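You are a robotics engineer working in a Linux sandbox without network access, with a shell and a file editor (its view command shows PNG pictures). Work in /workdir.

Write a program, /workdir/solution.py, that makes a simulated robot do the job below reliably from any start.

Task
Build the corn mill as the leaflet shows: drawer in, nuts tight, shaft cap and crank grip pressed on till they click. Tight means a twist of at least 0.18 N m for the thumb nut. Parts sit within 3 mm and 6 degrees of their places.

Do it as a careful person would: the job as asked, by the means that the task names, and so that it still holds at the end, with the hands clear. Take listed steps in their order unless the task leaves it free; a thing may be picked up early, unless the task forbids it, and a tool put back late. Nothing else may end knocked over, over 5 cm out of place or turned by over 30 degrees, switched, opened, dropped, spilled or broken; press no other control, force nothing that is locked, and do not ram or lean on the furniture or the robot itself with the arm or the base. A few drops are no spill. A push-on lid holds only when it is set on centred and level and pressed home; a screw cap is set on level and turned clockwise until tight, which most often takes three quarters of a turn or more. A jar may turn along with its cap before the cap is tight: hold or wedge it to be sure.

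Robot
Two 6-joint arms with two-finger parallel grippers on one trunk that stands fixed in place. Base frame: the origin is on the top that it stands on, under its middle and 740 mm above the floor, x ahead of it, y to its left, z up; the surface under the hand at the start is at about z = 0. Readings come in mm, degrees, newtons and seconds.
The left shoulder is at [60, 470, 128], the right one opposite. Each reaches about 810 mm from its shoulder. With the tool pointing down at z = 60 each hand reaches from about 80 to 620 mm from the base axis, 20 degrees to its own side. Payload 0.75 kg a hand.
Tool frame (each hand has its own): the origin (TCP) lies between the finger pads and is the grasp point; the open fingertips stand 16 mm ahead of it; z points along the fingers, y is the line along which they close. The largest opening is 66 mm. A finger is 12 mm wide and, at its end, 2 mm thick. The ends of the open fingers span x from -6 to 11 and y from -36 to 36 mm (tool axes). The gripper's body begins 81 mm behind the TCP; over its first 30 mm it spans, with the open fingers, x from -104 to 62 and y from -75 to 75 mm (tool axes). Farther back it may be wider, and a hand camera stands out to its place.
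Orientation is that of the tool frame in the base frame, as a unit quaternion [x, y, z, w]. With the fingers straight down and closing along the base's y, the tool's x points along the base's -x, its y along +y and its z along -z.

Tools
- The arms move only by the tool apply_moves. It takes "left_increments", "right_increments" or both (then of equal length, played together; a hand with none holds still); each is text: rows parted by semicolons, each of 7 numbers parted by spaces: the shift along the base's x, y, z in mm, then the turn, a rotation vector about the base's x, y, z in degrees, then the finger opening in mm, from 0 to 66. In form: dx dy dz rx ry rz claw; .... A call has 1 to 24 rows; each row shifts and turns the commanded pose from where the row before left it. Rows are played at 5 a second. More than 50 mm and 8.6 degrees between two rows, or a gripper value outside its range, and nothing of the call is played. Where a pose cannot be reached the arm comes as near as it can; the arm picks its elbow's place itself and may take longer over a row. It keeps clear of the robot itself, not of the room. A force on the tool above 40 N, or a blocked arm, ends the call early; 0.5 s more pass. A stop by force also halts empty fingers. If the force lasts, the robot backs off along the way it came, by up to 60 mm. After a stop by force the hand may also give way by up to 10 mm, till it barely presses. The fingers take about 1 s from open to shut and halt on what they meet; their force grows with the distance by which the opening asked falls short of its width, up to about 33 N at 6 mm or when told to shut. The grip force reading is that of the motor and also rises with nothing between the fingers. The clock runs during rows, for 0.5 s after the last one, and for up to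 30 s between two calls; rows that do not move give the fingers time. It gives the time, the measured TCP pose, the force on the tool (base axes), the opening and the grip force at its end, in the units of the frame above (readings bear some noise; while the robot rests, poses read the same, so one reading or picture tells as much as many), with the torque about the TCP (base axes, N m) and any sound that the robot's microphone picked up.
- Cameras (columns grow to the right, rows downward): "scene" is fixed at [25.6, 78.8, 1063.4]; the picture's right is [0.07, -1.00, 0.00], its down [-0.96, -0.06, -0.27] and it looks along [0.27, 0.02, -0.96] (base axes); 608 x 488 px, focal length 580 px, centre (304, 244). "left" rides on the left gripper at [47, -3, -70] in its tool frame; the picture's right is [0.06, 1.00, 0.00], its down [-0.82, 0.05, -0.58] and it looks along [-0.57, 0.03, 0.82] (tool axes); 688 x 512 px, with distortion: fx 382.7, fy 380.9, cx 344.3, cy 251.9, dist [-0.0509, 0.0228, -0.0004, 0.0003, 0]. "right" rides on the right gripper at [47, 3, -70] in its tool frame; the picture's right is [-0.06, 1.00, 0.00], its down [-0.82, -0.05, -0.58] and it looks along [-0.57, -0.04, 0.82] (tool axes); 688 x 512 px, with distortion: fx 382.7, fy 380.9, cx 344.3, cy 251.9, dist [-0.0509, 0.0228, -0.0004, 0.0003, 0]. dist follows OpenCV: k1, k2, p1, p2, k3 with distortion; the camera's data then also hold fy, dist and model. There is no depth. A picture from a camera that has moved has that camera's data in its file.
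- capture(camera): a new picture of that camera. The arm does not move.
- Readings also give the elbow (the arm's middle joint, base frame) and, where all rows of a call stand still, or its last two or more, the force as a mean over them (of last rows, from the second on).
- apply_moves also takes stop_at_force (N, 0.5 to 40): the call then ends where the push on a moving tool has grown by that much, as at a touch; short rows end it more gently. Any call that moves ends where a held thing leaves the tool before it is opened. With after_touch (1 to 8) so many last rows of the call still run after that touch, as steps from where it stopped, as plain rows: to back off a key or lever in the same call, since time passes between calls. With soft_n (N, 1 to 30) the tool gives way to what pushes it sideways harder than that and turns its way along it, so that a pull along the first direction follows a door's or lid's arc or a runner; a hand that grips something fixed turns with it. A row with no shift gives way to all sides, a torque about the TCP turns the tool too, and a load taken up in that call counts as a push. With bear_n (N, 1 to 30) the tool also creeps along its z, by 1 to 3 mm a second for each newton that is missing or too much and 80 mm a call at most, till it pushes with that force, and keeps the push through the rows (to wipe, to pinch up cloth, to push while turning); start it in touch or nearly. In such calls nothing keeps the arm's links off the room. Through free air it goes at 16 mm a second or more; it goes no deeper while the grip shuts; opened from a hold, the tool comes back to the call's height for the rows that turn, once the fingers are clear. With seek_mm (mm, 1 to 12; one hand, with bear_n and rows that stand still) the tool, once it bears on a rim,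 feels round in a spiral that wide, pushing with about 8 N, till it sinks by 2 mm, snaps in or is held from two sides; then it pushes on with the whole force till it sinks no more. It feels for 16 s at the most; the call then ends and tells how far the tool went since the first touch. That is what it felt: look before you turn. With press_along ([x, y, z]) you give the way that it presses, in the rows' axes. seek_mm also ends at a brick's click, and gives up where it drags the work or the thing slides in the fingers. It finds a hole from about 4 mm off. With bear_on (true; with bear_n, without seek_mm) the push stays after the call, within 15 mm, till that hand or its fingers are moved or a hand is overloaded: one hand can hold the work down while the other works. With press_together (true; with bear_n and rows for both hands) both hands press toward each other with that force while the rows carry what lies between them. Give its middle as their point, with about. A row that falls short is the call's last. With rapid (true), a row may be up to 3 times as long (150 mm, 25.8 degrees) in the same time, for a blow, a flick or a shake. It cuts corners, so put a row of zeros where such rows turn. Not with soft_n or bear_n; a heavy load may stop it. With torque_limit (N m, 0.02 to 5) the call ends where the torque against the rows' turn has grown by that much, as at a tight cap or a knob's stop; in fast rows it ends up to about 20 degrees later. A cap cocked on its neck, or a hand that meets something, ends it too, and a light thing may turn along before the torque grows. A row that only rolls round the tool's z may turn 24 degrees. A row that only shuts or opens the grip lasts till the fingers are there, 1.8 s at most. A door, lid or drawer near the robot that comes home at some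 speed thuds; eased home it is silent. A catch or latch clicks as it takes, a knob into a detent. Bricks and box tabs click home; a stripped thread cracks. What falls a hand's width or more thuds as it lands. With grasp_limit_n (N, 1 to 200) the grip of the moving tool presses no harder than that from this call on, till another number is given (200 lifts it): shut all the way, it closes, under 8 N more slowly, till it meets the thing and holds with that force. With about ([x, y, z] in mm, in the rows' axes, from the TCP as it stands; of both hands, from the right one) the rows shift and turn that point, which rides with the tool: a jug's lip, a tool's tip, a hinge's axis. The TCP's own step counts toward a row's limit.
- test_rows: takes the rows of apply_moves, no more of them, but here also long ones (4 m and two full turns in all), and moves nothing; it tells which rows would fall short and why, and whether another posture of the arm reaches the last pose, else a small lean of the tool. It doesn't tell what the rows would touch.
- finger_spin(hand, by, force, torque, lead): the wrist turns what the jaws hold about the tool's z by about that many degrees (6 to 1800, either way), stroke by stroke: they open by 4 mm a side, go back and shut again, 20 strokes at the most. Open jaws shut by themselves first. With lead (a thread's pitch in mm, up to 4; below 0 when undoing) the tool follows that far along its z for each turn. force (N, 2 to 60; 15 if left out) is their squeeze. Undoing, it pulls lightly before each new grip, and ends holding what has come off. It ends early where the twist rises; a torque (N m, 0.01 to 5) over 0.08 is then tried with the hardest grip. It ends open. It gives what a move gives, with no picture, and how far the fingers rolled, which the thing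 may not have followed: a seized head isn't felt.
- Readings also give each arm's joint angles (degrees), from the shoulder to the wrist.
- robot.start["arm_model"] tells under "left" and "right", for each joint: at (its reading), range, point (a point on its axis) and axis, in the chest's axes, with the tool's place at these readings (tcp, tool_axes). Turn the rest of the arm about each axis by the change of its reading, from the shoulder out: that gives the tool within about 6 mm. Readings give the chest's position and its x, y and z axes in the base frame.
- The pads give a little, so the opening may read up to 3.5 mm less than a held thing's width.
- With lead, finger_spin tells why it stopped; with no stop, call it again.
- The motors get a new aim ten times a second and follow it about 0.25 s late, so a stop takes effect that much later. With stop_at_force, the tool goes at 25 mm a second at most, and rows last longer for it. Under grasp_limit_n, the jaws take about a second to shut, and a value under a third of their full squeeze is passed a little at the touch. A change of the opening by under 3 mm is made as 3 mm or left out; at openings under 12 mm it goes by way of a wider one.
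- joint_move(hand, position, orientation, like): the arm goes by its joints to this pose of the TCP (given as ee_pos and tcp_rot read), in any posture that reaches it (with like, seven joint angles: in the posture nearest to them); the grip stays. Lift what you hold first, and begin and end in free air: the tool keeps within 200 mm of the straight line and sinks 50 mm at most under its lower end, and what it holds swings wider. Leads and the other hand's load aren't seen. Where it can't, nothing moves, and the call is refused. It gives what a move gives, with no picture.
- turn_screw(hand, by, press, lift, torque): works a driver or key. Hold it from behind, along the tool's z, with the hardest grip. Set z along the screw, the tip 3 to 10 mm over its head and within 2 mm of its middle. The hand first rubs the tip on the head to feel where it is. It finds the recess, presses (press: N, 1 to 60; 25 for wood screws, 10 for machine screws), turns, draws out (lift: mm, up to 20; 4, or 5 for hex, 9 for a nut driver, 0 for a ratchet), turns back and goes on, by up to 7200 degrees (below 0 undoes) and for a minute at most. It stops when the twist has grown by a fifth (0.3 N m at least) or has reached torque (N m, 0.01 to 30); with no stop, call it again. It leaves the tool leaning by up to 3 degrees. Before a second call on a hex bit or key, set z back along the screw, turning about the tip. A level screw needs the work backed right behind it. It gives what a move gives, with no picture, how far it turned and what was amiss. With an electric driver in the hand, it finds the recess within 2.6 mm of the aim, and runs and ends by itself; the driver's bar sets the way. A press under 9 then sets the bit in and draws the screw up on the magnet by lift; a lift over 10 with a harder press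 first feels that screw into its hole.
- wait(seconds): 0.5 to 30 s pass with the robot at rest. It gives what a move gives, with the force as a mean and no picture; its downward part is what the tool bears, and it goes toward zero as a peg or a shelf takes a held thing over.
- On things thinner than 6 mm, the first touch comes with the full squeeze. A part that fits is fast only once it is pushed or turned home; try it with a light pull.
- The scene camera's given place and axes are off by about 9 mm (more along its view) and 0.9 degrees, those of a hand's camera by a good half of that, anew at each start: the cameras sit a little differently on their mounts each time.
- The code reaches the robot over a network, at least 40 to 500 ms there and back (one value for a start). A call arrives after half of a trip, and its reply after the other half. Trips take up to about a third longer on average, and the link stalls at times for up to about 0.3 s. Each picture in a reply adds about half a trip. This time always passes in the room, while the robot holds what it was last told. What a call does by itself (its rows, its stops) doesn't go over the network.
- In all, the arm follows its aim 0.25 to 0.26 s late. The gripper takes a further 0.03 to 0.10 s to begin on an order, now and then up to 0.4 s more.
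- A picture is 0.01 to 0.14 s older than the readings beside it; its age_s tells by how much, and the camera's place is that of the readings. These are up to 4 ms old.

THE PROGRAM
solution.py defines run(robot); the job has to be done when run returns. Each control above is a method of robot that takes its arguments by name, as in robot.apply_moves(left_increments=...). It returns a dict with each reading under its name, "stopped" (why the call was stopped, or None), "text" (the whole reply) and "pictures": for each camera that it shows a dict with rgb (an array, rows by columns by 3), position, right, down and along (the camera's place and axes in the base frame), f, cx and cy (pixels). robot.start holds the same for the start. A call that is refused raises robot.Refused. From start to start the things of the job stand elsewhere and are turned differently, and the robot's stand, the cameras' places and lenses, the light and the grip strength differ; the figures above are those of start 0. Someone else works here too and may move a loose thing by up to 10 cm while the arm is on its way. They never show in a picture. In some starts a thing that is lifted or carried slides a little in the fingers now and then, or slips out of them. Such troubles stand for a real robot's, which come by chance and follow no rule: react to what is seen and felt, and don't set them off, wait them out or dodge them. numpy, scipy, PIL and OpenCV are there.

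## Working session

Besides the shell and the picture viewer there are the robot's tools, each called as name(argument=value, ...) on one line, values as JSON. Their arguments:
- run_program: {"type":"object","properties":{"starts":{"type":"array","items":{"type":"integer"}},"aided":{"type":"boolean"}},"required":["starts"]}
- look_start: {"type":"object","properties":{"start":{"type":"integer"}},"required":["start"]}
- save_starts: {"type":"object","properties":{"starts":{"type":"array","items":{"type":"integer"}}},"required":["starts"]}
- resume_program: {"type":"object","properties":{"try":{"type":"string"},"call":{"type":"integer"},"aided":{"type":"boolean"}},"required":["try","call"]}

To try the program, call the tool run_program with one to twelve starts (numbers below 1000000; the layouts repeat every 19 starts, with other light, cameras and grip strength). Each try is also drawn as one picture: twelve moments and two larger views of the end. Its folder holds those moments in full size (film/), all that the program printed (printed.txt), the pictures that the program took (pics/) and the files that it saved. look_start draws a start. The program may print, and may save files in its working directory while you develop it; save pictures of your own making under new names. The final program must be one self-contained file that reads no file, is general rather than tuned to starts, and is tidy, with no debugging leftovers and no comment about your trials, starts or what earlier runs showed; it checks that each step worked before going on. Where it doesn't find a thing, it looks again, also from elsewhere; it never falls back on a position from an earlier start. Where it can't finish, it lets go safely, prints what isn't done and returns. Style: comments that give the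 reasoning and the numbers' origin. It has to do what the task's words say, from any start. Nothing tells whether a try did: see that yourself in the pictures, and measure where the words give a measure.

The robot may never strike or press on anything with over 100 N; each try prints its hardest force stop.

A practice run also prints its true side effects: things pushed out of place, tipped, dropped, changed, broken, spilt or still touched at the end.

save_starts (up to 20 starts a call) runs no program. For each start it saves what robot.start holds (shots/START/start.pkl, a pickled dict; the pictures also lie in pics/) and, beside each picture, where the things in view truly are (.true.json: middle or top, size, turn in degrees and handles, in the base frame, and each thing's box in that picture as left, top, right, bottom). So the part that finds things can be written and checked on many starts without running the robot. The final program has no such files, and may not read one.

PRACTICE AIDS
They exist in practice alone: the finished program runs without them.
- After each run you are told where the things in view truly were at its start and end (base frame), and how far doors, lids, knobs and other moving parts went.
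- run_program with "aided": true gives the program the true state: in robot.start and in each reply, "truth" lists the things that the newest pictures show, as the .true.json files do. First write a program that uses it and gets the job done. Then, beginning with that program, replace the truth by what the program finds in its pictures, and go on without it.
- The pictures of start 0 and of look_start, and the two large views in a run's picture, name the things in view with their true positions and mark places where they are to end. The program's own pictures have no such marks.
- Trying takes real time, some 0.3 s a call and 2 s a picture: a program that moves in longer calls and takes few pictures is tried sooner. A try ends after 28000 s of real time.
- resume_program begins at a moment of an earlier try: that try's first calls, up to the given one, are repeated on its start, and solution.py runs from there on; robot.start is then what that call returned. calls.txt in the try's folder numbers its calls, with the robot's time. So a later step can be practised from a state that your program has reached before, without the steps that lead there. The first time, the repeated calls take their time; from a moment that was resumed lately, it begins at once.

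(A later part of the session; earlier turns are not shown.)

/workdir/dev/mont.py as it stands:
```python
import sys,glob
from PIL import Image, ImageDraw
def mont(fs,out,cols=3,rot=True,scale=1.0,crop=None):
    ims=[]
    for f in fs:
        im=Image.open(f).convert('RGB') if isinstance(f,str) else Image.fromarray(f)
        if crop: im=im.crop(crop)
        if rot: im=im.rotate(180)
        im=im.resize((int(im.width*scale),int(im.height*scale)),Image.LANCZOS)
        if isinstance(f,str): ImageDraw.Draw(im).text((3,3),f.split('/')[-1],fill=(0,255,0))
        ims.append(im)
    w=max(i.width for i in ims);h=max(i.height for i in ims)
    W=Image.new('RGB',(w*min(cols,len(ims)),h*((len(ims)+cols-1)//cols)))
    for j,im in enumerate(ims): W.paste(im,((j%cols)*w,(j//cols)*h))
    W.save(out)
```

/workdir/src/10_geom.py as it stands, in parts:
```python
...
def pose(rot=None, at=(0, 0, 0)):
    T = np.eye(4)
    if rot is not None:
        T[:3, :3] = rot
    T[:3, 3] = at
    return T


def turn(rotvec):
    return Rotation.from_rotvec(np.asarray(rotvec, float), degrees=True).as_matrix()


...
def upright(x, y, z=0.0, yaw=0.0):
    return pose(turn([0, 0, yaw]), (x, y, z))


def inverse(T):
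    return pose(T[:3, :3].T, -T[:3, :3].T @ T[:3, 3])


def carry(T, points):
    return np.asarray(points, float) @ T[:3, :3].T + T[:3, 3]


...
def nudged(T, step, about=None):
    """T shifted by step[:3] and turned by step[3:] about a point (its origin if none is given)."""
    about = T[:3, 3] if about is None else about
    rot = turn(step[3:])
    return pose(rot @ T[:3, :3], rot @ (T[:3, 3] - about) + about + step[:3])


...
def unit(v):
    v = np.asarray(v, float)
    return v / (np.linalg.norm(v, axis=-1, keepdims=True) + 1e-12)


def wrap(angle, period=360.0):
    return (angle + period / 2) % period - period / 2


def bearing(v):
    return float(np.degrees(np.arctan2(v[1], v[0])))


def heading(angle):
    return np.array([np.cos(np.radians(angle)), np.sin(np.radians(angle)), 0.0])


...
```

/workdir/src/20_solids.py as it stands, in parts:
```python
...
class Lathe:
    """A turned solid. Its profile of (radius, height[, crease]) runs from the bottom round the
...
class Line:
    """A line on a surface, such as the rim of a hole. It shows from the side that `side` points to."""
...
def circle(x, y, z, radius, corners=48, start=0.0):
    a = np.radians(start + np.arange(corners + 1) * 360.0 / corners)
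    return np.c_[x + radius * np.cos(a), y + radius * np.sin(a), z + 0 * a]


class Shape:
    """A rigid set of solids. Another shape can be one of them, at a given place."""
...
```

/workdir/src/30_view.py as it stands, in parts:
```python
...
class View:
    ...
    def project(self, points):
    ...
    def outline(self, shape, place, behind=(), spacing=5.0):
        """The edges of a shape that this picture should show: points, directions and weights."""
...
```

```bash
cd /workdir; cat dev/h.py dev/kin.py dev/lib.py; cat /tmp/parts.py /tmp/body2.py
```

```text
import numpy as np, os, pickle, json
from scipy.spatial.transform import Rotation as R
DOWN=R.from_quat([0,1,0,0])
SH={'left':np.array([60,470.]),'right':np.array([60,-470.])}
def rot(yaw,tilt=0,roll=0):
    return R.from_euler('z',yaw,degrees=True)*R.from_euler('y',-tilt,degrees=True)*R.from_euler('x',roll,degrees=True)*DOWN
class Log:
    def __init__(s,robot):
        s.r=robot; s.L=[('start',{},robot.start)]; s.start=robot.start; s.Refused=robot.Refused
    def __getattr__(s,n):
        def f(**k):
            o=getattr(s.r,n)(**k); s.L.append((n,k,o)); return o
        return f
    def save(s): pickle.dump(s.L,open('log.pkl','wb'))
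class Arm:
    def __init__(s,robot,h):
        s.rb=robot; s.h=h; st=robot.start
        s.p=np.array(st[h+'_ee_pos'],float); s.r=R.from_quat(st[h+'_tcp_rot']); s.g=66; s.o=st
    def go(s,p=None,r=None,g=None,step=30,rest=0,**kw):
        p=s.p if p is None else np.array(p,float); r=s.r if r is None else r
        if g is not None: s.g=g
        d=p-s.p; rv=(r*s.r.inv()).as_rotvec(degrees=True)
        n=int(max(1,np.ceil(np.linalg.norm(d)/step),np.ceil(np.linalg.norm(rv)/7)))
        rows=[' '.join(f'{x:.3f}' for x in list(d/n)+list(rv/n)+[s.g])]*n+[f'0 0 0 0 0 0 {s.g}']*rest
        while rows:
            s.o=s.rb.apply_moves(**{s.h+'_increments':';'.join(rows[:24])},**kw); rows=rows[24:]
            if s.o['stopped']: print('STOP',s.o['stopped']); break
        s.p=p; s.r=r
        return s.o
    def pos(s): return np.array(s.o[s.h+'_ee_pos'])
    def rep(s,t=''):
        o=s.o; e=(R.from_quat(o[s.h+'_tcp_rot'])*s.r.inv()).as_rotvec(degrees=True)
        print(t,o['time_s'],'pos',s.pos(),'err',np.round(s.pos()-s.p,1),np.round(e,1),'F',o[s.h+'_force'],'g',o[s.h+'_grip_width'],o[s.h+'_gripper_force'],o[s.h+'_joint angles'])
    def cap(s): return s.rb.capture(camera=s.h)
def truth(o): 
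    return o.get('truth')
import numpy as np, sys
sys.path.insert(0,'/workdir/dev')
exec(open('/workdir/src/10_geom.py').read())
class Kin:
    def __init__(s,start,h):
        m=start['arm_model'][h]; j=[0,1,3,4,5,6]; s.j=j
        s.at=np.array(m['at'])[j]; s.range=np.array(m['range'])[j]
        s.pt=np.array(m['point'])[j]+start['chest position']; s.ax=unit(np.array(m['axis'])[j])
        u,_,v=np.linalg.svd(np.array(m['tool_axes']).T)
        s.T0=pose(u@v,np.array(m['tcp'])+start['chest position'])
    def fk(s,q,full=False):
        T=np.eye(4); pts=[];axs=[]
        for k in range(6):
            pts.append(carry(T,s.pt[k])); axs.append(T[:3,:3]@s.ax[k])
            r=turn(s.ax[k]*(q[k]-s.at[k])); T=T@pose(r,s.pt[k]-r@s.pt[k])
        T=T@s.T0
        if not full: return T
        pts=np.array(pts);axs=np.array(axs)
        J=np.vstack([np.cross(axs,T[:3,3]-pts).T*np.pi/180,axs.T])
        return T,J,pts,axs
    def ik(s,G,q):
        q=np.array(q,float)
        for i in range(30):
            T,J,_,_=s.fk(q,True); e=gap(G,T)
            if np.abs(e).max()<1e-3: return q,True
            d=np.linalg.solve(J.T@J+1e-4*np.eye(6),J.T@e); q+=d*min(1,15/np.abs(d).max())
        return q,False
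def readpose(o,h): return pose(Rotation.from_quat(o[h+'_tcp_rot']).as_matrix(),o[h+'_ee_pos'])
import sys,glob,pickle,json
sys.path.insert(0,'/workdir/dev')
for f in ('10_geom','20_solids','30_view'):
    exec(compile(open(f'/workdir/src/{f}.py').read(),f'/workdir/src/{f}.py','exec'))
from kin import Kin,readpose
from mont import mont
np.set_printoptions(precision=2,suppress=True,linewidth=200)
def draw(view,items,scale=2,crop=None,gam=0.7,pad=25):
    im=(255*(view.rgb/255)**gam).astype('uint8')
    im=cv2.resize(im,None,fx=scale,fy=scale,interpolation=cv2.INTER_CUBIC); allp=[]
    for it in items:
        sh,pl=it[:2]; col=it[2] if len(it)>2 else (0,255,0)
        p,r,w=view.outline(sh,pl,it[3] if len(it)>3 else (),4.0)
        px=view.project(carry(pl,p)); allp.append(px)
        for q in (px+.5)*scale-.5: cv2.circle(im,tuple(np.rint(q*16).astype(int)),12,col,-1,cv2.LINE_AA,4)
    if crop=='auto':
        a=np.vstack(allp)
        if len(a)==0: return im
        lo=np.maximum(a.min(0)-pad,0).astype(int); hi=(a.max(0)+pad).astype(int); crop=(lo[0],lo[1],hi[0],hi[1])
    if crop: im=im[int(crop[1]*scale):int(crop[3]*scale),int(crop[0]*scale):int(crop[2]*scale)]
    return np.ascontiguousarray(im)
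def tiles(ims,out,size=440,cols=4):
    o=[]
    for im in ims:
        s=size/max(im.shape[:2]); o.append(cv2.resize(im,None,fx=s,fy=s,interpolation=cv2.INTER_AREA if s<1 else cv2.INTER_CUBIC))
    mont(o,out,cols=cols,rot=False)
def shots(path):
    L=pickle.load(open(path,'rb')); last=None; out=[]
    for n,k,o in L:
        if 'left_ee_pos' in o: last=o
        for c,p in o.get('pictures',{}).items(): out.append((c,p,last))
    return L,out
def calib(make,par,sig,obs,reaches=(6,4,3,2,2,2),verbose=True):
    """obs: list of dict(views=[(view,arg)],guess,doubt,place,behind). make(par,arg)->Shape. sig: prior sigma of free params"""
    names=list(sig); p0=dict(par); par=dict(par)
    for reach in reaches:
        H=np.diag([sig[n]**-2. for n in names]); g=np.array([(par[n]-p0[n])/sig[n]**2 for n in names]); keep=[]; allm=[]
        cache={}
        def sh(k,arg):
            if (k,arg) not in cache:
                q=dict(par)
                if k is not None: q[k]+=1e-3
                cache[k,arg]=make(q,arg)
            return cache[k,arg]
        for o in obs:
            pl=o.setdefault('place',o['guess']); A=[];B=[];M=[];W=[]
            for view,arg in o['views']:
                eye=carry(inverse(pl),view.eye); step=4*np.linalg.norm(eye)/view.focal[0]; s=sh(None,arg)
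                P,T,w=s.edges(eye,step); px=view.project(carry(pl,P))
                k=(w>0)&view.shows(px)&~s.blocks(P,unit(eye-P))
                for b in o.get('behind',()): k&=~b.blocks(carry(pl,P),unit(view.eye-carry(pl,P)))
                if k.sum()<4: continue
                px,n,size=view.trace(carry(pl,P[k]),T[k]@pl[:3,:3].T); off,con=view.edges_near(px,n,reach)
                f=lambda pl,P:((view.project(carry(pl,P))-px)*n).sum(1)
                a=np.column_stack([f(nudged(pl,.02*e),P[k])/.02 for e in np.eye(6)]); b=[]
                for nm in names:
                    P2=sh(nm,arg).edges(eye,step)[0]
                    d=f(pl,P2[k])/1e-3 if len(P2)==len(P) else 0*off
                    b.append(np.where(np.abs(d)<100,d,0))
                A.append(a);B.append(np.column_stack(b));M.append(-off)
                W.append(w[k]*np.minimum(size/np.median(size),1)*np.clip((con-.02)/.06,0,1)/(1+(off/(.3*reach))**2)**2/1.5**2)
            if not A: keep.append(None); continue
            A,B,M,W=np.vstack(A),np.vstack(B),np.concatenate(M),np.concatenate(W)
            pr=np.diag(np.asarray(o['doubt'],float)**-2)
            Haa=A.T@(A*W[:,None])+pr; Hab=A.T@(B*W[:,None]); ga=A.T@(W*M)+pr@gap(pl,o['guess'])
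            X=np.linalg.solve(Haa,np.c_[Hab,ga]); H=H+B.T@(B*W[:,None])-Hab.T@X[:,:-1]; g=g+B.T@(W*M)-Hab.T@X[:,-1]; keep.append(X)
            o['share']=np.mean(np.abs(M)<1); allm.append(M)
        d=-np.linalg.solve(H,g)
        for n,x in zip(names,d): par[n]+=x
        for o,X in zip(obs,keep):
            if X is not None: o['place']=nudged(o['place'],-X[:,-1]-X[:,:-1]@d)
        m=np.concatenate(allm)
    if verbose:
        sd=np.sqrt(np.diag(np.linalg.inv(H)))
        print('med',np.median(np.abs(m)).round(3),'in',np.mean(np.abs(m)<1).round(2),' '.join(f'{n}={par[n]:.2f}({s:.2f})' for n,s in zip(names,sd)))
    return par
def mount_of(ss,h):
    C=np.mean([inverse(readpose(o,h))@View(p).place for p,o in ss],axis=0); u,_,v=np.linalg.svd(C[:3,:3]); C[:3,:3]=u@v
    vs=[View(p,C) for p,o in ss if o[h+'_grip_width']>65][:4]; s=fingers(66)
    c=[slide(vs[0],s,pose(at=C[:3,2]*d),12,blur=2) for d in range(-18,19,4)]
    f=fit(vs,s,np.eye(4),[6,6,6,.3,.3,.3],start=max(c,key=lambda x:x[1])[0])
    return inverse(f.place)@C
def views(run):
    L,S=shots(f'/workdir/runs/{run}/log.pkl'); out=[]; M={}
    for h in ('left','right'): M[h]=mount_of([(p,o) for c,p,o in S if c==h],h)
    for c,p,o in S:
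        if c=='scene': continue
        T=readpose(o,c); v=View(p,T@M[c]); hide_fingers(v,T,o[c+'_grip_width']); v.hand=c; v.o=o; v.tool=T; v.mount=M[c]; out.append(v)
    tr={}
    for t in L[0][2].get('truth',[]): tr.setdefault(t['name'],[]).append(upright(t['centre'][0],t['centre'][1],t['foot_top_z'][0],t['yaw']))
    return L,out,tr
import sys; sys.path.insert(0,'/workdir/dev')
from lib import *
def tube(r,b,h,foot=0): return Lathe([(b,0,-1),(r,0),(r,h,.5),(b,h,.7),(b,0,-1)])
def stadium(y0,y1,r):
    a=np.radians(np.arange(0,181,30)); return [(-r,y1)]+[(-r*np.cos(t),y0-r*np.sin(t)) for t in a]+[(r,y1)]
M={
'burr spring':(lambda p,_:Shape([Lathe([(p['b'],0,-1),(p['r']-1,0),(p['r'],1),(p['r'],13),(p['r']-1,14),(p['b'],p['h'],.7),(p['b'],0,-1)])]),dict(r=8,b=5.3,h=13),['r','b']),
'burr shaft':(lambda p,_:Shape([Lathe([(0,0),(p['r0'],0),(p['r1'],p['z1'],.5),(p['r'],p['z1'],-1),(p['r'],p['z2']),(p['rh'],p['z2'],-1),(p['rh'],p['z3']),(p['rt'],p['z3'],-1),(p['rt'],124.5),(p['rt']-1,126),(0,126)])]),dict(r0=15,r1=8.5,z1=28,r=4.5,z2=101,rh=3.9,z3=115,rt=3),['r0','r1','z1','r','z2','rh','z3','rt']),
'ring burr':(lambda p,_:Shape([tube(p['r'],p['b'],40)]),dict(r=24,b=17),['r','b']),
'hopper':(lambda p,_:Shape([Lathe([(p['b'],0,-1),(p['r'],0),(p['r'],p['z1'],-1),(p['r2'],p['z2']),(p['r2'],64,.3),(p['b2'],64,.5),(p['b'],p['z3'],.5),(p['b'],0,-1)])]),dict(r=27.5,b=24.5,z1=32,r2=43,z2=62,b2=40.5,z3=34),['r','b','z1','r2','b2','z3']),
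'brass pillar':(lambda p,_:Shape([tube(p['r'],p['b'],78)]),dict(r=8,b=5),['r','b']),
'mill bridge':(lambda p,_:Shape([box(-12,12,-72,72,0,12,crease=.3,foot=.6)]+[Line(circle(0,s*p['y'],12,p['b'] if s else p['c'])) for s in(-1,0,1)]),dict(y=58,b=4.7,c=5.2),['y','b','c']),
'shaft collar':(lambda p,_:Shape([tube(p['r'],p['b'],22)]),dict(r=17,b=5.2),['r','b']),
'crank':(lambda p,_:Shape([Lathe([(0,0),(p['r'],0),(p['r'],p['h'],.4),(0,p['h'])]),Line(circle(0,0,p['h'],p['x'],6,30)),Prism(stadium(-p['e'],-5,p['w']),0,p['t'],crease=0,bevel=.8,foot=.6),Lathe([(p['pr'],p['t']),(p['pr'],23),(p['pr']-.7,24),(0,24)],pose(at=(0,-p['l'],0)))]),dict(r=10.5,h=15,x=4.3,e=81,w=6.5,t=8,pr=3.5,l=80),['r','h','x','e','w','t','pr','l']),
'thumb nut':(lambda p,_:Shape([tube(p['r'],p['b'],16)]),dict(r=12.6,b=4),['r','b']),
'crank grip':(lambda p,_:Shape([Lathe([(0,0),(p['s'],0),(p['s'],p['z1'],-1),(p['r'],p['z2']),(p['r'],p['z3'],.3),(p['t'],37),(0,37)])]),dict(s=10,z1=18,r=15,z2=22,z3=32,t=9),['s','z2','r','z3']),
'shaft cap':(lambda p,_:Shape([Lathe([(0,0),(p['r'],0),(p['r'],p['z']),(p['t'],17),(0,17)])]),dict(r=9,z=13,t=5),['r','z']),
'meal drawer':(lambda p,_:Shape([box(-p['x'],p['x'],-p['f'],p['b'],0,49,bevel=1.2,crease=.2,foot=.6),Line([(-p['x']+p['t'],-p['f']+p['tf'],49),(p['x']-p['t'],-p['f']+p['tf'],49),(p['x']-p['t'],p['b']-p['t'],49),(-p['x']+p['t'],p['b']-p['t'],49),(-p['x']+p['t'],-p['f']+p['tf'],49)],weight=.5),
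   Lathe([(p['ks'],0),(p['ks'],p['k1'],-1),(p['kr'],p['k2']),(p['kr'],p['k3'],.3),(p['kr']-3,p['k4']),(0,p['k4'])],pose(turn([90,0,0]),(0,-p['f'],p['kz'])))]),dict(x=51,f=48,b=70.5,t=4,tf=4,ks=4.5,k1=9,kr=11,k2=11,k3=19,k4=22,kz=25),['f','t','tf','ks','kr','k2','k3','k4','kz']),
}
if __name__=='__main__':
  data=[views(r)[1:] for r in ('005_start3','006_start2','006_start18')]; ims=[]
  for name,(mk,par,free) in M.items():
    obs=[]; sh=mk(par,None)
    for V,tr in data:
        for v in V:
            for B in tr[name]:
                if name=='crank': B=B@pose(turn([0,0,0]),(0,39,0))
                d=np.linalg.norm(B[:3,3]-v.eye); c=v.project(B[:3,3]+(0,0,10))
                if d>270 or not v.shows(c,30): continue
                pl,sc=slide(v,sh,B,25,blur=1.5,yaws=(-3,0,3) if name in('crank','mill bridge','meal drawer') else (0,))
                f=fit([v],sh,B,[15,15,4,3,3,4],start=pl,reaches=(6,5,4,3,2))
                if f.share>.55 and f.count>15: obs.append(dict(views=[(v,None)],guess=B,place=f.place,doubt=[15,15,3,2.5,2.5,4],d=d))
    print(name,len(obs),end=' ')
    par=calib(mk,par,{k:1.5 for k in free},obs,(4,3,2,2,2)); obs.sort(key=lambda o:o['d'])
    ims+=[draw(o['views'][0][0],[(mk(par,None),o['place'])],4,'auto',.8,8) for o in obs[:2]]
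  tiles(ims,'/tmp/a.png',300,6)
import sys; sys.path.insert(0,'/tmp')
from body import *
par=dict(bx=78,bf=65,bb=73,bz0=2,bz1=13,bv=3,wx=70,ow=53.4,wf=65,wb=65,tx=73,tf=67,tb=67,tz0=65.5,tz1=75,ro=29.7,ri=25.3,rz=82.5,pr=3.8,pz=103,rr=3.8,ch=2,cr=1.2,rx=58)
obs=[]
for r in ('006_start2','006_start5','006_start18','005_start3','004_start3'):
    L,V,tr=views(r); B=tr['mill body'][0]@pose(at=(0,-3,0)); sh=make(par)
    for v in V:
        if len(v.outline(sh,B)[0])<200 or np.linalg.norm(v.eye-B[:3,3])>480 or v.eye[2]<200: continue
        top=Shape(sh.solids[4:6]); best=None
        for t in [(0,0),(4,0),(-4,0),(0,4),(0,-4)]:
            pl,sc=slide(v,top,nudged(B,np.r_[0,0,0,t,0],B[:3,3]+(0,0,75)),45,yaws=(-3,3),blur=2)
            f=fit([v],sh,B,[30,30,30,6,6,6],start=pl,reaches=(12,10,8,5,3,2),spacing=7)
            if best is None or f.share>best.share: best=f
            if f.share>.85: break
        if best.share>.7: obs.append(dict(views=[(v,None)],guess=B,place=best.place,doubt=[30,30,30,6,6,6],run=r))
print(len(obs))
sig={k:3 for k in par}; del sig['tx']
par=calib(make,par,sig,obs,(4,3,2,2,2))
print(np.array([o['share'] for o in obs]))
out=[]
for o in obs:
    v=o['views'][0][0]; f=fit([v],make(par),o['guess'],o['doubt'],start=o['place'],reaches=(2,))
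    out.append(dict(run=o['run'],hand=v.hand,o={k:x for k,x in v.o.items() if k not in('truth','pictures','text')},tool=v.tool,place=f.place,known=f.known,truth=o['guess']))
pickle.dump((par,out),open('/tmp/body.pkl','wb'))
for d in out[:34]:
    T=d['truth']@inverse(d['place'])@d['tool']
    print(d['run'],d['hand'],gap(T,d['tool']),np.array(d['o'][d['hand']+'_joint angles'])[[0,1,3,4,5,6]])
```

```bash
cd /workdir; cp /tmp/parts.py /tmp/body.py /tmp/body2.py /tmp/kfit.py dev/; cat /tmp/body.py | head -30; cat /tmp/kfit.py; ls start0/pics runs/005_start3; cat shots/0/pics/*scene.true.json | head -c 2500
```

```text
import sys; sys.path.insert(0,'/workdir/dev')
from lib import *
def make(p,_=None):
    globals().update(p)
    S=[box(-bx,bx,-bf,bb,bz0,bz1,bevel=bv,foot=.3,weight=.6),
       box(-wx,-ow,-wf,wb,bz1-1,tz0+1,crease=.5,weight=.6),box(ow,wx,-wf,wb,bz1-1,tz0+1,crease=.5,weight=.6),box(-ow-1,ow+1,wb-12,wb,bz1-1,tz0+1,weight=.0),
       box(-tx,tx,-tf,tb,tz0,tz1,crease=.3),
       Lathe([(ro,tz1),(ro,rz,.5),(ri,rz,.5),(ri,tz1,-1)],weight=.5),
       Lathe([(pr,tz1-2,-1),(pr,pz-2),(pr-1.5,pz),(0,pz)],weight=.5),
       Line([(-ow,-wf,bz1),(-wx,-wf,bz1)],(0,-1,0),.5),Line([(ow,-wf,bz1),(wx,-wf,bz1)],(0,-1,0),.5),
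       Line([(wx,-wf,bz1),(wx,wb,bz1)],(1,0,0),.5),Line([(-wx,-wf,bz1),(-wx,wb,bz1)],(-1,0,0),.5),Line([(-wx,wb,bz1),(wx,wb,bz1)],(0,1,0),.5)]
    for s in (-1,1): S.append(Lathe([(rr,tz1),(rr,184-ch),(rr-cr,184),(0,184)],pose(at=(s*rx,0,0))))
    return Shape(S)
par=dict(bx=78,bf=66,bb=72,bz0=2,bz1=12,bv=3,wx=68,ow=53,wf=64,wb=64,tx=72,tf=68,tb=68,tz0=64,tz1=74,ro=29,ri=25,rz=82,pr=4,pz=98,rr=4,ch=2,cr=1.2,rx=58)
if __name__=='__main__':
  obs=[]
  for r in ('006_start2','006_start5','006_start18','005_start3'):
    L,V,tr=views(r); B=tr['mill body'][0]@pose(at=(0,-2,0)); sh=make(par)
    for v in V:
        if len(v.outline(sh,B)[0])<120 or np.linalg.norm(v.eye-B[:3,3])>480: continue
        top=Shape(sh.solids[4:6])
        pl,sc=slide(v,top,B,45,yaws=(-4,0,4),blur=2)
        f=fit([v],sh,B,[20,20,20,4,4,4],start=pl,reaches=(12,10,8,5,3))
        obs.append(dict(views=[(v,None)],guess=B,place=f.place,doubt=[30,30,30,6,6,6],run=r))
  print(len(obs))
  sig={k:3 for k in par}; del sig['bx']
  par=calib(make,par,sig,obs,(8,6,5,4,3,2,2))
  print(np.array([o['share'] for o in obs]))
  tiles([draw(o['views'][0][0],[(make(par),o['place'])],2,'auto') for o in obs[::7]][:12],'/tmp/a.png')
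  pickle.dump((par,[(o['run'],o['place']) for o in obs]),open('/tmp/body.pkl','wb'))
import sys; sys.path.insert(0,'/workdir/dev')
from lib import *
par,D=pickle.load(open('/tmp/body.pkl','rb'))
starts={r:pickle.load(open(f'runs/{r}/log.pkl','rb'))[0][2] for r in set(d['run'] for d in D)}
def grav(pts,axs,T):
    coms=[(0.8,(pts[1]+pts[2])/2+.2*(pts[2]-pts[1]),1),(0.73,(pts[2]+pts[4])/2+.05*(pts[4]-pts[2]),2),(0.12,pts[5]*.4+pts[4]*.6,4),(0.7,carry(T,(-20,0,-105)),5)]
    return np.array([sum(m*9.81e-3*np.cross(c-pts[j],-UP)@axs[j] for m,c,l in coms if l>=j) for j in range(6)])
for mode in ('off','tool','off+tool','off+tool+sag','off+toolrot+sag'):
  for run in ('006_start2','006_start5','006_start18'):
    ds=[d for d in D if d['run']==run]; A=[];Y=[];Ws=[]
    for d in ds:
        h=d['hand']; K=Kin(starts[run],h); q=np.array(d['o'][h+'_joint angles'])[K.j]; T,J,pts,axs=K.fk(q,True)
        Tt=d['truth']@inverse(d['place'])@d['tool']; y=gap(Tt,d['tool'])
        Rr=T[:3,:3]; Z=np.zeros((3,3)); Jt=np.block([[Rr,Z],[Z,Rr]])
        blk=np.c_[J,Jt,J*grav(pts,axs,T)]
        def adj(l): 
            M=np.eye(6); M[:3,3:]=np.cross(np.eye(3),l).T*np.pi/180; return M
        Jb=-adj(Tt[:3,3]-d['truth'][:3,3])
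        A.append(np.c_[blk*(h=='left'),blk*(h=='right'),Jb]); Y.append(y)
        M=adj(Tt[:3,3]-d['truth'][:3,3]); Ws.append(np.linalg.inv(M@np.linalg.inv(d['known'])@M.T+np.diag([.2,.2,.2,.06,.06,.06])**2))
    s=np.r_[[3*('off' in mode)]*6,[5*('tool' in mode and 'toolrot' not in mode)+.3]*3,[4*('tool' in mode)]*3,[1*('sag' in mode)]*6]+1e-3
    s=np.r_[s,s,.3,.3,.3,.01,.01,.3]
    H=sum(a.T@w@a for a,w in zip(A,Ws))+np.diag(s**-2.); x=np.linalg.solve(H,sum(a.T@w@y for a,w,y in zip(A,Ws,Y)))
    res=np.array([y-a@x for a,y in zip(A,Y)])
    print(mode,run,'rms',np.sqrt((res**2).mean(0)))
    if mode in('off','off+tool+sag'): print('   L',x[:18],'\n   R',x[18:36],x[36:])
runs/005_start3:
calls.txt
film
film.png
log.pkl
pics
printed.txt
solution.py

start0/pics:
000_left.json
000_left.png
000_right.json
000_right.png
000_scene.json
000_scene.png
{"time_s": 0.0, "things": [{"name": "mill body", "centre": [337.0, 115.0, 92.0], "size": [156.0, 140.0, 184.0], "yaw": 178.0, "tilt": 0, "foot_top_z": [0.0, 184.0], "box": [248, 193, 332, 283]}, {"name": "meal drawer", "centre": [379.0, 380.0, 29.0], "size": [102.0, 141.0, 49.0], "yaw": -90.0, "tilt": 0, "foot_top_z": [4.0, 53.0], "box": [120, 163, 188, 232]}, {"name": "burr spring", "centre": [219.0, -166.0, 11.0], "size": [16.0, 16.0, 14.0], "yaw": -85.0, "tilt": 0, "foot_top_z": [4.0, 18.0], "box": [437, 305, 447, 315]}, {"name": "burr shaft", "centre": [428.0, -148.0, 67.0], "size": [31.0, 31.0, 126.0], "yaw": -85.0, "tilt": 0, "foot_top_z": [4.0, 130.0], "box": [425, 177, 450, 210]}, {"name": "ring burr", "centre": [434.0, -210.0, 24.0], "size": [48.0, 48.0, 40.0], "yaw": -85.0, "tilt": 0, "foot_top_z": [4.0, 44.0], "box": [452, 184, 483, 214]}, {"name": "hopper", "centre": [230.0, 366.0, 36.0], "size": [87.0, 85.0, 64.0], "yaw":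 150.0, "tilt": 0, "foot_top_z": [4.0, 68.0], "box": [132, 265, 171, 303]}, {"name": "brass pillar", "centre": [298.0, -94.0, 43.0], "size": [16.0, 16.0, 78.0], "yaw": -85.0, "tilt": 0, "foot_top_z": [4.0, 82.0], "box": [399, 252, 415, 270]}, {"name": "brass pillar", "centre": [358.0, -89.0, 43.0], "size": [16.0, 16.0, 78.0], "yaw": -85.0, "tilt": 0, "foot_top_z": [4.0, 82.0], "box": [397, 219, 413, 240]}, {"name": "mill bridge", "centre": [370.0, 270.0, 10.0], "size": [24.0, 144.0, 12.0], "yaw": -90.0, "tilt": 0, "foot_top_z": [4.0, 16.0], "box": [202, 179, 224, 253]}, {"name": "shaft collar", "centre": [423.0, -84.0, 15.0], "size": [34.0, 34.0, 22.0], "yaw": -85.0, "tilt": 0, "foot_top_z": [4.0, 26.0], "box": [390, 191, 410, 211]}, {"name": "crank", "centre": [327.0, -223.0, 16.0], "size": [21.0, 99.0, 24.0], "yaw": -85.0, "tilt": 0, "foot_top_z": [4.0, 28.0], "box": [464, 229, 479, 282]}, {"name": "thumb nut", "centre": [284.0, -161.0, 12.0], "size": [26.0, 25.0, 16.0], "yaw": -85.0, "tilt": 0, "foot_top_z": [4.0, 20.0], "box": [432, 268, 447, 282]}, {"name": "thumb nut", "centre": [349.0, -155.0, 12.0], "size": [26.0, 25.0, 16.0], "yaw": -85.0, "tilt": 0, "foot_top_z": [4.0, 20.0], "box": [430, 234, 444, 249]}, {"name": "crank grip", "centre": [224.0, -101.0, 23.0], "size": [30.0, 30.0, 37.0], "yaw": -85.0, "tilt": 0, "foot_top_z": [4.0, 41.0], "box": [399, 295, 417, 312]}, {"name": "shaft cap", "centre": [225.0, 280.0, 13.0], "size": [18.0, 18.0, 17.0], "yaw": -90.0, "tilt": 0, "foot_top_z": [4.0, 21.0], "box": [193, 284,
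```

View /workdir/start0/pics/000_scene.png

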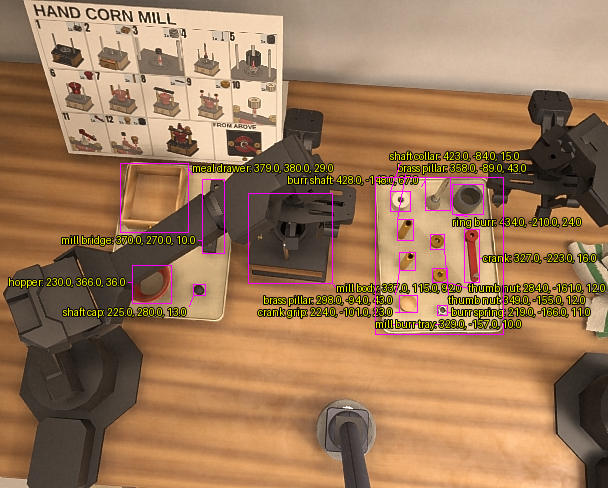

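```bash
cd /workdir; cat > /tmp/lay.py <<'E'
import json,glob,pickle,numpy as np
for s in range(19):
    d={}
    for f in glob.glob(f'shots/{s}/pics/*.true.json'):
        for t in json.load(open(f))['things']: d.setdefault(t['name'],t)
    if s==0: print([ (k,v['size']) for k,v in d.items()][-6:])
    def g(n):
        for k in d:
            if n in k: t=d[k]; return f"({t['centre'][0]:.0f},{t['centre'][1]:.0f},{t['yaw']:.0f})"
        return '-'
    tr=[k for k in d if 'tray' in k]
    st=pickle.load(open(f'shots/{s}/start.pkl','rb'))
    print(s,'body',g('mill body'),'dr',g('drawer'),'hop',g('hopper'),'br',g('bridge'),'cap',g('cap'),*[g(k) for k in tr],'leaf',g('leaflet'),'cam',np.round(st['pictures']['scene']['position']),'L',np.round(st['left_ee_pos']),'R',np.round(st['right_ee_pos']))
E
python3 /tmp/lay.py; python3 - <<'E'
import pickle
st=pickle.load(open('/workdir/shots/0/start.pkl','rb'))
print(st.keys()); print(st['arm_model'])
E
```

```text
[('shaft collar', [34.0, 34.0, 22.0]), ('crank', [21.0, 99.0, 24.0]), ('thumb nut', [26.0, 25.0, 16.0]), ('crank grip', [30.0, 30.0, 37.0]), ('shaft cap', [18.0, 18.0, 17.0]), ('mill burr tray', [220.0, 300.0, 20.0])]
0 body (337,115,178) dr (379,380,-90) hop (230,366,150) br (370,270,-90) cap (225,280,-90) (329,-157,-85) leaf - cam [  26.   79. 1063.] L [271. 100. 292.] R [ 350. -228.  247.]
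1 body (378,32,14) dr (429,330,-90) hop (157,315,-140) br (420,220,-90) cap (275,230,-90) (372,-233,-90) leaf - cam [  42.  101. 1079.] L [283.  55. 279.] R [ 317. -273.  320.]
2 body (351,132,-78) dr (427,425,-91) hop (252,459,158) br (415,315,-91) cap (271,328,-91) (370,-130,-90) leaf - cam [-293. -451.  479.] L [328. 128. 246.] R [ 326. -136.  278.]
3 body (364,113,-31) dr (429,430,-90) hop (253,457,120) br (420,320,-90) cap (275,330,-90) (370,-130,-90) leaf - cam [-180. -552.  451.] L [335. 111. 245.] R [ 315. -160.  277.]
4 body (433,-9,102) dr (429,330,-90) hop (154,320,138) br (420,220,-90) cap (275,230,-90) (376,-232,-88) leaf - cam [ -570. -1200.   803.] L [397. 471. 273.] R [ 311. -279.  279.]
5 body (394,107,-167) dr (430,430,-90) hop (235,539,150) br (420,320,-90) cap (275,330,-90) (370,-130,-90) leaf - cam [-344. -422.  340.] L [340.  94. 245.] R [ 305. -176.  247.]
6 body (317,130,-77) dr (379,430,-90) hop (235,435,-90) br (370,320,-90) cap (225,330,-90) (320,-130,-90) leaf - cam [ -88.  159. 1040.] L [320. 148. 246.] R [ 308. -171.  246.]
7 body (336,54,-145) dr (420,333,-87) hop (248,328,-53) br (417,223,-87) cap (272,224,-87) (370,-226,-90) leaf - cam [ -15.  177. 1044.] L [286.  33. 245.] R [ 343. -239.  247.]
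8 body (307,10,-123) dr (430,330,-90) hop (144,311,-148) br (420,220,-90) cap (275,230,-90) (368,-234,-93) leaf - cam [-261. -599.  483.] L [397. 470. 302.] R [ 300. -292.  307.]
9 body (355,48,-132) dr (380,380,-90) hop (141,321,-29) br (370,270,-90) cap (225,280,-90) (320,-180,-90) leaf - cam [-157.  536.  892.] L [286.  33. 245.] R [ 305. -178.  247.]
10 body (349,-7,83) dr (369,333,-87) hop (216,327,146) br (366,222,-87) cap (221,224,-87) (320,-230,-90) leaf - cam [ -72.  -31. 1052.] L [287.  26. 245.] R [ 352. -302.  248.]
11 body (376,150,-122) dr (429,430,-90) hop (267,528,-26) br (420,320,-90) cap (275,330,-90) (370,-130,-90) leaf - cam [ -35.  327. 1397.] L [273.  93. 290.] R [ 304. -180.  246.]
12 body (368,143,175) dr (429,430,-90) hop (285,435,-90) br (420,320,-90) cap (275,330,-90) (375,-138,-86) leaf - cam [  54.  308. 1058.] L [330. 125. 246.] R [ 328. -127.  246.]
13 body (402,126,-34) dr (429,430,-90) hop (269,438,12) br (420,320,-90) cap (275,330,-90) (368,-138,-92) leaf - cam [-279. -429.  568.] L [342.  86. 245.] R [ 307. -176.  292.]
14 body (435,102,2) dr (429,430,-90) hop (263,455,50) br (420,320,-90) cap (275,330,-90) (369,-120,-91) leaf - cam [-142. -564.  452.] L [339.  94. 245.] R [ 300. -186.  247.]
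15 body (351,164,18) dr (429,430,-90) hop (256,432,-64) br (420,320,-90) cap (275,330,-90) (375,-134,-88) leaf - cam [-293. -427.  521.] L [333. 116. 271.] R [ 310. -168.  247.]
16 body (356,119,108) dr (425,442,-90) hop (281,447,-90) br (416,332,-90) cap (271,342,-90) (375,-127,-87) leaf - cam [-119. -602.  373.] L [321. 146. 246.] R [ 330. -123.  246.]
17 body (358,-14,-98) dr (379,330,-90) hop (232,366,-105) br (370,220,-90) cap (225,230,-90) (322,-246,-90) leaf - cam [ -68.  181. 1041.] L [301. 470. 323.] R [ 290. -302.  328.]
18 body (337,127,-178) dr (423,423,-88) hop (253,448,73) br (417,312,-88) cap (272,318,-88) (370,-130,-90) leaf - cam [-133.  589.  879.] L [328. 130. 246.] R [ 323. -140.  245.]
dict_keys(['stopped', 'text', 'time_s', 'left_ee_pos', 'left_tcp_rot', 'left_force', 'left_wrist_torque', 'left_grip_width', 'left_gripper_force', 'left_joint angles', 'left_elbow', 'right_ee_pos', 'right_tcp_rot', 'right_force', 'right_wrist_torque', 'right_grip_width', 'right_gripper_force', 'right_joint angles', 'right_elbow', 'chest position', 'chest axes', 'pictures', 'arm_model'])
{'left': {'at': [60.34, 16.82, 0.0, 55.05, 0.01, 108.97, 59.99], 'range': [[-175.0, 175.0], [-104.0, 70.0], [0.0, 0.0], [2.0, 178.0], [-175.0, 175.0], [-105.0, 126.0], [-175.0, 175.0]], 'point': [[60.0, 470.0, -48.0], [60.0, 470.0, 0.0], [60.0, 470.0, 0.0], [131.2, 345.0, 270.0], [225.2, 179.9, 332.2], [272.2, 97.3, 363.4], [271.5, 98.6, 258.6]], 'axis': [[0.0, 0.0, -1.0], [0.869, 0.4949, 0.0], [0.0, 0.0, 0.0], [0.869, 0.4949, 0.0], [-0.4703, 0.8258, -0.3113], [0.869, 0.4948, -0.0002], [0.0073, -0.0125, 0.9999]], 'slides': [False, False, False, False, False, False, False], 'tcp': [270.9, 99.8, 163.6], 'tool_axes': [[-1.0, 0.0054, 0.0066], [0.0054, 0.9999, 0.0125], [-0.0065, 0.0125, -0.9999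]]}, 'right': {'at': [39.84, 4.06, 0.0, 81.46, 0.07, 95.21, 39.55], 'range': [[-175.0, 175.0], [-104.0, 70.0], [0.0, 0.0], [2.0, 178.0], [-175.0, 175.0], [-105.0, 126.0], [-175.0, 175.0]], 'point': [[60.0, -470.0, -48.0], [60.0, -470.0, 0.0], [60.0, -470.0, 0.0], [121.9, -418.4, 295.1], [275.0, -290.6, 310.7], [351.6, -226.8, 318.5], [350.5, -227.5, 213.8]], 'axis': [[0.0, 0.0, 1.0], [-0.6406, 0.7679, 0.0], [0.0, 0.0, 0.0], [-0.6406, 0.7679, 0.0], [0.7655, 0.6387, 0.0781], [-0.6407, 0.7678, 0.0012], [-0.0105, -0.0072, -0.9999]], 'slides': [False, False, False, False, False, False, False], 'tcp': [349.5, -228.2, 118.8], 'tool_axes': [[-0.9999, -0.0044, 0.0098], [-0.0045, 1.0, -0.0072], [-0.0097, -0.0072, -0.9999]]}}
```

```bash
cd /workdir; python3 - <<'E'
import pickle,numpy as np
L=pickle.load(open('runs/004_start3/log.pkl','rb'))
print(len(L))
for n,k,o in L[1:4]: print(n,{a:(b[:80] if isinstance(b,str) else b) for a,b in k.items()},list(o.keys())[:4],list(o.get('pictures',{})))
print(L[2][2]['text'])
print([ (n,o.get('time_s')) for n,k,o in L[:14]])
for n,k,o in L:
    if n=='capture': print(o.keys(), o['text'][:300]); break
E
head -c 600 runs/004_start3/calls.txt
```

```text
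64
apply_moves {'left_increments': '-4.943 26.943 7.829 -0.115 -0.082 0.049 66.000;-4.943 26.943 7.829 -0.115 -0.082'} ['stopped', 'text', 'time_s', 'left_ee_pos'] []
apply_moves {'right_increments': '13.825 7.400 -19.150 0.172 -0.143 -0.086 66.000;13.825 7.400 -19.150 0.172 -0.14'} ['stopped', 'text', 'time_s', 'left_ee_pos'] []
capture {'camera': 'right'} ['stopped', 'text', 'taken', 'truth'] ['right']
time_s: 3.5
left_ee_pos: [302.8, 297.4, 300.9]
left_tcp_rot: [0.0, 1.0, -0.004, -0.001]
left_force: [6.5, -4.8, 2.9]
left_wrist_torque: [-0.15, -0.24, 0.01]
left_grip_width: 65.9
left_gripper_force: 0.0
left_joint angles: [35.1, -10.2, 0.0, 87.4, 0.4, 102.8, 35.2]
left_elbow: [63.9, 467.0, 434.0]
right_ee_pos: [367.5, -130.3, 201.9]
right_tcp_rot: [0.001, 1.0, 0.003, 0.002]
right_force: [-0.2, -0.1, 3.2]
right_wrist_torque: [-0.27, 0.21, 0.02]
right_grip_width: 65.9
right_gripper_force: 0.0
right_joint angles: [47.8, 19.7, 0.0, 68.2, 0.1, 91.8, 47.9]
right_elbow: [165.0, -353.9, 391.1]
right joints allow a turn about the tool's z of: [120.0, -220.0]
chest position: [-0.1, -0.2, 128.0]
chest axes: [[1.0, 0.0, 0.0], [0.0, 1.0, 0.0], [0.0, 0.0, 1.0]]
[('start', 0.0), ('apply_moves', 2.0), ('apply_moves', 3.5), ('capture', None), ('apply_moves', 4.5), ('apply_moves', 5.3), ('apply_moves', 6.2), ('apply_moves', 7.1), ('capture', None), ('apply_moves', 8.2), ('apply_moves', 9.0), ('apply_moves', 9.9), ('apply_moves', 10.7), ('capture', None)]
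dict_keys(['stopped', 'text', 'taken', 'truth', 'pictures']) taken
1 2.0 s apply_moves
2 3.5 s apply_moves
3 3.6 s capture
4 4.5 s apply_moves
5 5.3 s apply_moves
6 6.2 s apply_moves
7 7.1 s apply_moves
8 7.2 s capture
9 8.2 s apply_moves
10 9.0 s apply_moves
11 9.9 s apply_moves
12 10.7 s apply_moves
13 10.9 s capture
14 11.8 s apply_moves
15 12.7 s apply_moves
16 13.5 s apply_moves
17 14.4 s apply_moves
18 14.6 s capture
19 15.5 s apply_moves
20 16.3 s apply_moves
21 17.2 s apply_moves
22 18.1 s apply_moves
23 18.2 s capture
24 19.1 s apply_moves
25 19.9 s apply_moves
26 20.8 s apply_moves
27 21.6 s apply_moves
28 21.8 s capture
29 22.7 s apply_moves
30 23.
```

```bash
cd /workdir; python3 - <<'E'
import pickle
par,_=pickle.load(open('/tmp/body.pkl','rb')); print({k:round(v,2) for k,v in par.items()})
E
cat > src/50_arm.py <<'E'


# ------------------------------------------------------------------------------------------- arms

JOINTS = [0, 1, 3, 4, 5, 6]    # the third of the seven readings belongs to no joint


class Trouble(Exception):
    """A step did not go as meant."""


class Chain:
    """An arm's kinematics, from the model that the robot gives at the start."""

    def __init__(self, start, hand):
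        model = start["arm_model"][hand]
        chest = pose(np.array(start["chest axes"], float).T, start["chest position"])
        self.at, self.range = (np.array(model[k], float)[JOINTS] for k in ("at", "range"))
        self.points = carry(chest, np.array(model["point"])[JOINTS])
        self.axes = unit(np.array(model["axis"])[JOINTS] @ chest[:3, :3].T)
        u, _, v = np.linalg.svd(np.array(model["tool_axes"]).T)
        self.tool = chest @ pose(u @ v, model["tcp"])
        self.cross = np.array([np.cross(np.eye(3), a) for a in self.axes])

    def forward(self, q):
        """The tool's pose, and how it moves with a degree of each joint."""
        T, points, axes = np.eye(4), np.zeros((6, 3)), np.zeros((6, 3))
        for k, a in enumerate(np.radians(q - self.at)):
            points[k], axes[k] = T[:3, :3] @ self.points[k] + T[:3, 3], T[:3, :3] @ self.axes[k]
            rot = np.eye(3) + np.sin(a) * self.cross[k] + (1 - np.cos(a)) * self.cross[k] @ self.cross[k]
            T = T @ pose(rot, self.points[k] - rot @ self.points[k])
        T = T @ self.tool
        return T, np.vstack([np.radians(np.cross(axes, T[:3, 3] - points).T), axes.T])

    def solve(self, goal, q):
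        """The joint angles nearest to q that give this pose, or None."""
        for _ in range(40):
            T, slope = self.forward(q)
            miss = gap(goal, T)
            if np.abs(miss).max() < 0.003:
                q = wrap(q)
                return q if np.all((q > self.range[:, 0] + 2) & (q < self.range[:, 1] - 2)) else None
            step = np.linalg.solve(slope.T @ slope + 1e-4 * np.eye(6), slope.T @ miss)
            q = q + step * min(1.0, 15 / np.abs(step).max())
        return None


class Arm:
    """One arm. Its joints rest anywhere within a band of friction round their orders, so it keeps
    track of that band and orders each joint to the band's far side. `errors` holds what the
    pictures have told about the readings: six joint offsets and the camera's misplacement."""

    def __init__(self, robot, hand):
        self.robot, self.hand = robot, hand
        self.chain = Chain(robot.start, hand)
        self.shoulder = self.chain.points[1]
        self.errors = np.zeros(12)
        self.mount = None
        self.band = np.array([0.22, 0.6, 0.5, 0.25, 0.35, 0.2])    # half widths, degrees
        self.droop = np.zeros(6)                                   # the band's middle less the order
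        self.take(robot.start)
        self.order, self.claw = self.q.copy(), self.width

    def take(self, reply):
        self.reply = reply
        self.read = pose(Rotation.from_quat(reply[self.hand + "_tcp_rot"]).as_matrix(), reply[self.hand + "_ee_pos"])
        self.width = reply[self.hand + "_grip_width"]
        self.force = np.array(reply[self.hand + "_force"], float)
        # The TCP's place is read more finely than the joints, so it refines them.
        q = np.array(reply[self.hand + "_joint angles"], float)[JOINTS]
        T, slope = self.chain.forward(q)
        self.q = q + np.linalg.pinv(slope[:3]) @ (self.read[:3, 3] - T[:3, 3])
        return reply

    def truly(self, q):
        """Where the tool is when the joints read q."""
        return self.chain.forward(q + self.errors[:6])[0] @ nudged(np.eye(4), self.errors[6:])

    @property
    def tool(self):
        return self.truly(self.q)

    def joints_for(self, goal, near=None):
        if near is None:
            # Start from an elbow-up posture that faces the goal.
            waist = bearing(goal[:3, 3] - self.shoulder) * self.chain.axes[0, 2]
            near = np.array([waist, 0, 80, 0, 80, 0.0])
            near[5] = (gap(goal, self.chain.forward(near)[0])[3:] @ self.chain.forward(near)[1][3:, 5])
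        q = self.chain.solve(goal @ inverse(nudged(np.eye(4), self.errors[6:])), near + self.errors[:6])
        return None if q is None else q - self.errors[:6]

    def call(self, name, **arguments):
        return self.take(getattr(self.robot, name)(**arguments))

    def play(self, steps, claw=None, **options):
        """Play rows of six numbers each; tell why they were stopped, if they were."""
        self.claw = self.claw if claw is None else float(np.clip(claw, 0, 66))
        rows = [" ".join(f"{x:.3f}" for x in (*step, self.claw)) for step in steps]
        for k in range(0, len(rows), 24):
            reply = self.call("apply_moves", **{self.hand + "_increments": ";".join(rows[k:k + 24])}, **options)
            if reply["stopped"]:
                self.order = self.q - self.droop
                return reply["stopped"]
        return None

    def steer(self, q, pace=30.0, learn=True, **options):
        """Go in a straight line to where the joints read q."""
        way = np.where(np.abs(q - self.q) > 0.04, np.sign(q - self.q), 0)
        order = np.where(way != 0, q - self.droop + way * self.band, self.order)
        first, last = self.chain.forward(self.order)[0], self.chain.forward(order)[0]
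        # The tool turns as it would if all joints moved evenly, which keeps the wrist in its range.
        marks = [self.chain.forward(self.order + s * (order - self.order))[0] for s in np.linspace(0, 1, 9)]
        turning = max(np.linalg.norm(gap(b, a)[3:]) for a, b in zip(marks, marks[1:])) * 8
        count = int(np.ceil(1.5 * max(np.linalg.norm(gap(last, first)[:3]) / pace, turning / 8, 0.1)))
        poses = [pose(self.chain.forward(self.order + s * (order - self.order))[0][:3, :3],
                      first[:3, 3] + s * (last[:3, 3] - first[:3, 3]))
                 for s in np.linspace(0, 1, count + 1) ** 2 * (3 - 2 * np.linspace(0, 1, count + 1))]
        before, self.order = self.q, order
        stopped = self.play([gap(b, a) for a, b in zip(poses, poses[1:])] + [np.zeros(6)], **options)
        if learn and not stopped:
            lag = self.q - self.order
            moved = (self.q - before) * way > 0.05
            self.droop = np.where(moved, lag + way * self.band, np.clip(self.droop, lag - self.band, lag + self.band))
        return stopped

    def move(self, goal, pace=30.0, **options):
        q = self.joints_for(goal)
        if q is None:
            raise Trouble(f"the {self.hand} hand cannot reach {np.round(goal[:3, 3])}")
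        return self.steer(q, pace, **options)

    def grip(self, claw, **options):
        self.play([np.zeros(6)], claw, **options)
        return self.width


def pointing(at, yaw, lean=0.0, toward=None):
    """A tool pose with the fingers down and the camera looking along the bearing yaw. The
    fingertips are then swung out by lean, toward that bearing unless another is given."""
    out = heading(yaw if toward is None else toward)
    return pose(turn(lean * np.cross(out, UP)) @ turn([0, 0, yaw]) @ np.diag([-1.0, 1.0, -1.0]), at)
E
cat > src/40_parts.py <<'E'


# ------------------------------------------------------------------------------------ the mill's parts

ROD, ROD_TOP, PIN_TOP, DECK = 58.1, 184.0, 104.0, 75.5
DECK_SHAPE = Shape([box(-73, 73, -67, 67, 66, DECK, crease=0.3),
                    Lathe([(30, DECK), (30, 83.5, 0.5), (25.3, 83.5, 0.5), (25.3, DECK, -1)], weight=0.5)])
BODY = Shape([
    DECK_SHAPE,
    box(-78, 78, -65, 73, 2, 13.5, bevel=3, foot=0.3, weight=0.6),
    box(-69.7, -53.3, -65, 65, 12.5, 67, crease=0.5, weight=0.6),
    box(53.3, 69.7, -65, 65, 12.5, 67, crease=0.5, weight=0.6),
    box(-54, 54, 53, 65, 12.5, 67, weight=0),
    Lathe([(3.8, 73, -1), (3.8, PIN_TOP - 2), (2.3, PIN_TOP), (0, PIN_TOP)], weight=0.5),
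    Line([(-69.7, 65, 13.5), (69.7, 65, 13.5)], (0, 1, 0), 0.5),
    *(Line([(s * 53.3, -65, 13.5), (s * 69.7, -65, 13.5)], (0, -1, 0), 0.5) for s in (-1, 1)),
    *(Line([(s * 69.7, -65, 13.5), (s * 69.7, 65, 13.5)], (s, 0, 0), 0.5) for s in (-1, 1)),
    *(Lathe([(3.8, DECK), (3.8, ROD_TOP - 2), (2.6, ROD_TOP), (0, ROD_TOP)], pose(at=(s * ROD, 0, 0))) for s in (-1, 1))])
E
cat > dev/all.py <<'E'
import sys,glob,pickle,json,time
sys.path.insert(0,'/workdir/dev')
for f in sorted(glob.glob('/workdir/src/[1-8]*.py')):
    exec(compile(open(f).read(),f,'exec'))
from mont import mont
np.set_printoptions(precision=2,suppress=True,linewidth=200)
class Log:
    def __init__(s,robot):
        s.r=robot; s.L=[('start',{},robot.start)]; s.start=robot.start; s.Refused=robot.Refused
    def __getattr__(s,n):
        def f(**k):
            o=getattr(s.r,n)(**k); s.L.append((n,k,o)); return o
        return f
    def save(s): pickle.dump(s.L,open('log.pkl','wb'))
def truth_of(o,name):
    return [upright(t['centre'][0],t['centre'][1],t['foot_top_z'][0],t['yaw']) for t in o.get('truth',[]) if t['name']==name]
def draw(view,items,scale=2,crop=None,gam=0.7,pad=25):
    im=(255*(view.rgb/255)**gam).astype('uint8')
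    im=cv2.resize(im,None,fx=scale,fy=scale,interpolation=cv2.INTER_CUBIC); allp=[]
    for it in items:
        sh,pl=it[:2]; col=it[2] if len(it)>2 else (0,255,0)
        p,r,w=view.outline(sh,pl,it[3] if len(it)>3 else (),4.0)
        px=view.project(carry(pl,p)); allp.append(px)
        for q in (px+.5)*scale-.5: cv2.circle(im,tuple(np.rint(q*16).astype(int)),12,col,-1,cv2.LINE_AA,4)
    if crop=='auto':
        a=np.vstack(allp)
        if len(a)==0: return im
        lo=np.maximum(a.min(0)-pad,0).astype(int); hi=(a.max(0)+pad).astype(int); crop=(lo[0],lo[1],hi[0],hi[1])
    if crop: im=im[int(crop[1]*scale):int(crop[3]*scale),int(crop[0]*scale):int(crop[2]*scale)]
    return np.ascontiguousarray(im)
def tiles(ims,out,size=440,cols=4):
    o=[]
    for im in ims:
        s=size/max(im.shape[:2]); o.append(cv2.resize(im,None,fx=s,fy=s,interpolation=cv2.INTER_AREA if s<1 else cv2.INTER_CUBIC))
    mont(o,out,cols=cols,rot=False)
E
python3 - <<'E'
exec(open('/workdir/dev/all.py').read())
class R: start=pickle.load(open('/workdir/shots/2/start.pkl','rb'))
for h in('left','right'):
    a=Arm(R,h); print(a.q, gap(a.tool,a.read))
    for yaw in (-170,-90,0,90,170):
        t=time.time(); print(yaw,a.joints_for(pointing((300,a.shoulder[1]*.3,100),yaw,20)),round(time.time()-t,4))
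E
```

```text
{'bx': np.float64(77.9), 'bf': np.float64(64.79), 'bb': np.float64(72.96), 'bz0': np.float64(2.11), 'bz1': np.float64(13.56), 'bv': np.float64(3.46), 'wx': np.float64(69.62), 'ow': np.float64(53.29), 'wf': np.float64(64.75), 'wb': np.float64(65.03), 'tx': 73, 'tf': np.float64(67.02), 'tb': np.float64(67.02), 'tz0': np.float64(66.13), 'tz1': np.float64(75.55), 'ro': np.float64(30.03), 'ri': np.float64(25.28), 'rz': np.float64(83.45), 'pr': np.float64(3.76), 'pz': np.float64(104.22), 'rr': np.float64(3.82), 'ch': np.float64(2.0), 'cr': np.float64(1.04), 'rx': np.float64(58.14)}
[51.82 16.22 64.89  0.11 99.78 51.5 ] [-0.    0.   -0.    0.05  0.01 -0.05]
-170 [  45.92   20.15   89.66   16.58   82.04 -128.15] 0.0015
-90 [ 47.39   5.09 111.46  17.58  49.87 -52.45] 0.0014
0 [ 62.46   7.95 107.6  -21.2   56.8   72.92] 0.0013
90 [ 58.88  24.31  83.03 -10.17  89.94 150.38] 0.0011
170 [  47.98   23.31   84.64   12.12   88.07 -144.19] 0.0012
[ 51.49  15.91  59.24   0.09 105.73  51.2 ] [-0.   -0.    0.   -0.05  0.   -0.07]
-170 [  47.98   23.3    84.63   12.13   88.08 -144.18] 0.0013
-90 [ 58.88  24.27  83.06 -10.16  89.93 150.4 ] 0.0011
0 [ 62.45   7.92 107.62 -21.21  56.79  72.92] 0.0013
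90 [ 47.38   5.09 111.43  17.6   49.87 -52.45] 0.0013
170 [  45.92   20.14   89.65   16.59   82.05 -128.14] 0.0012
```

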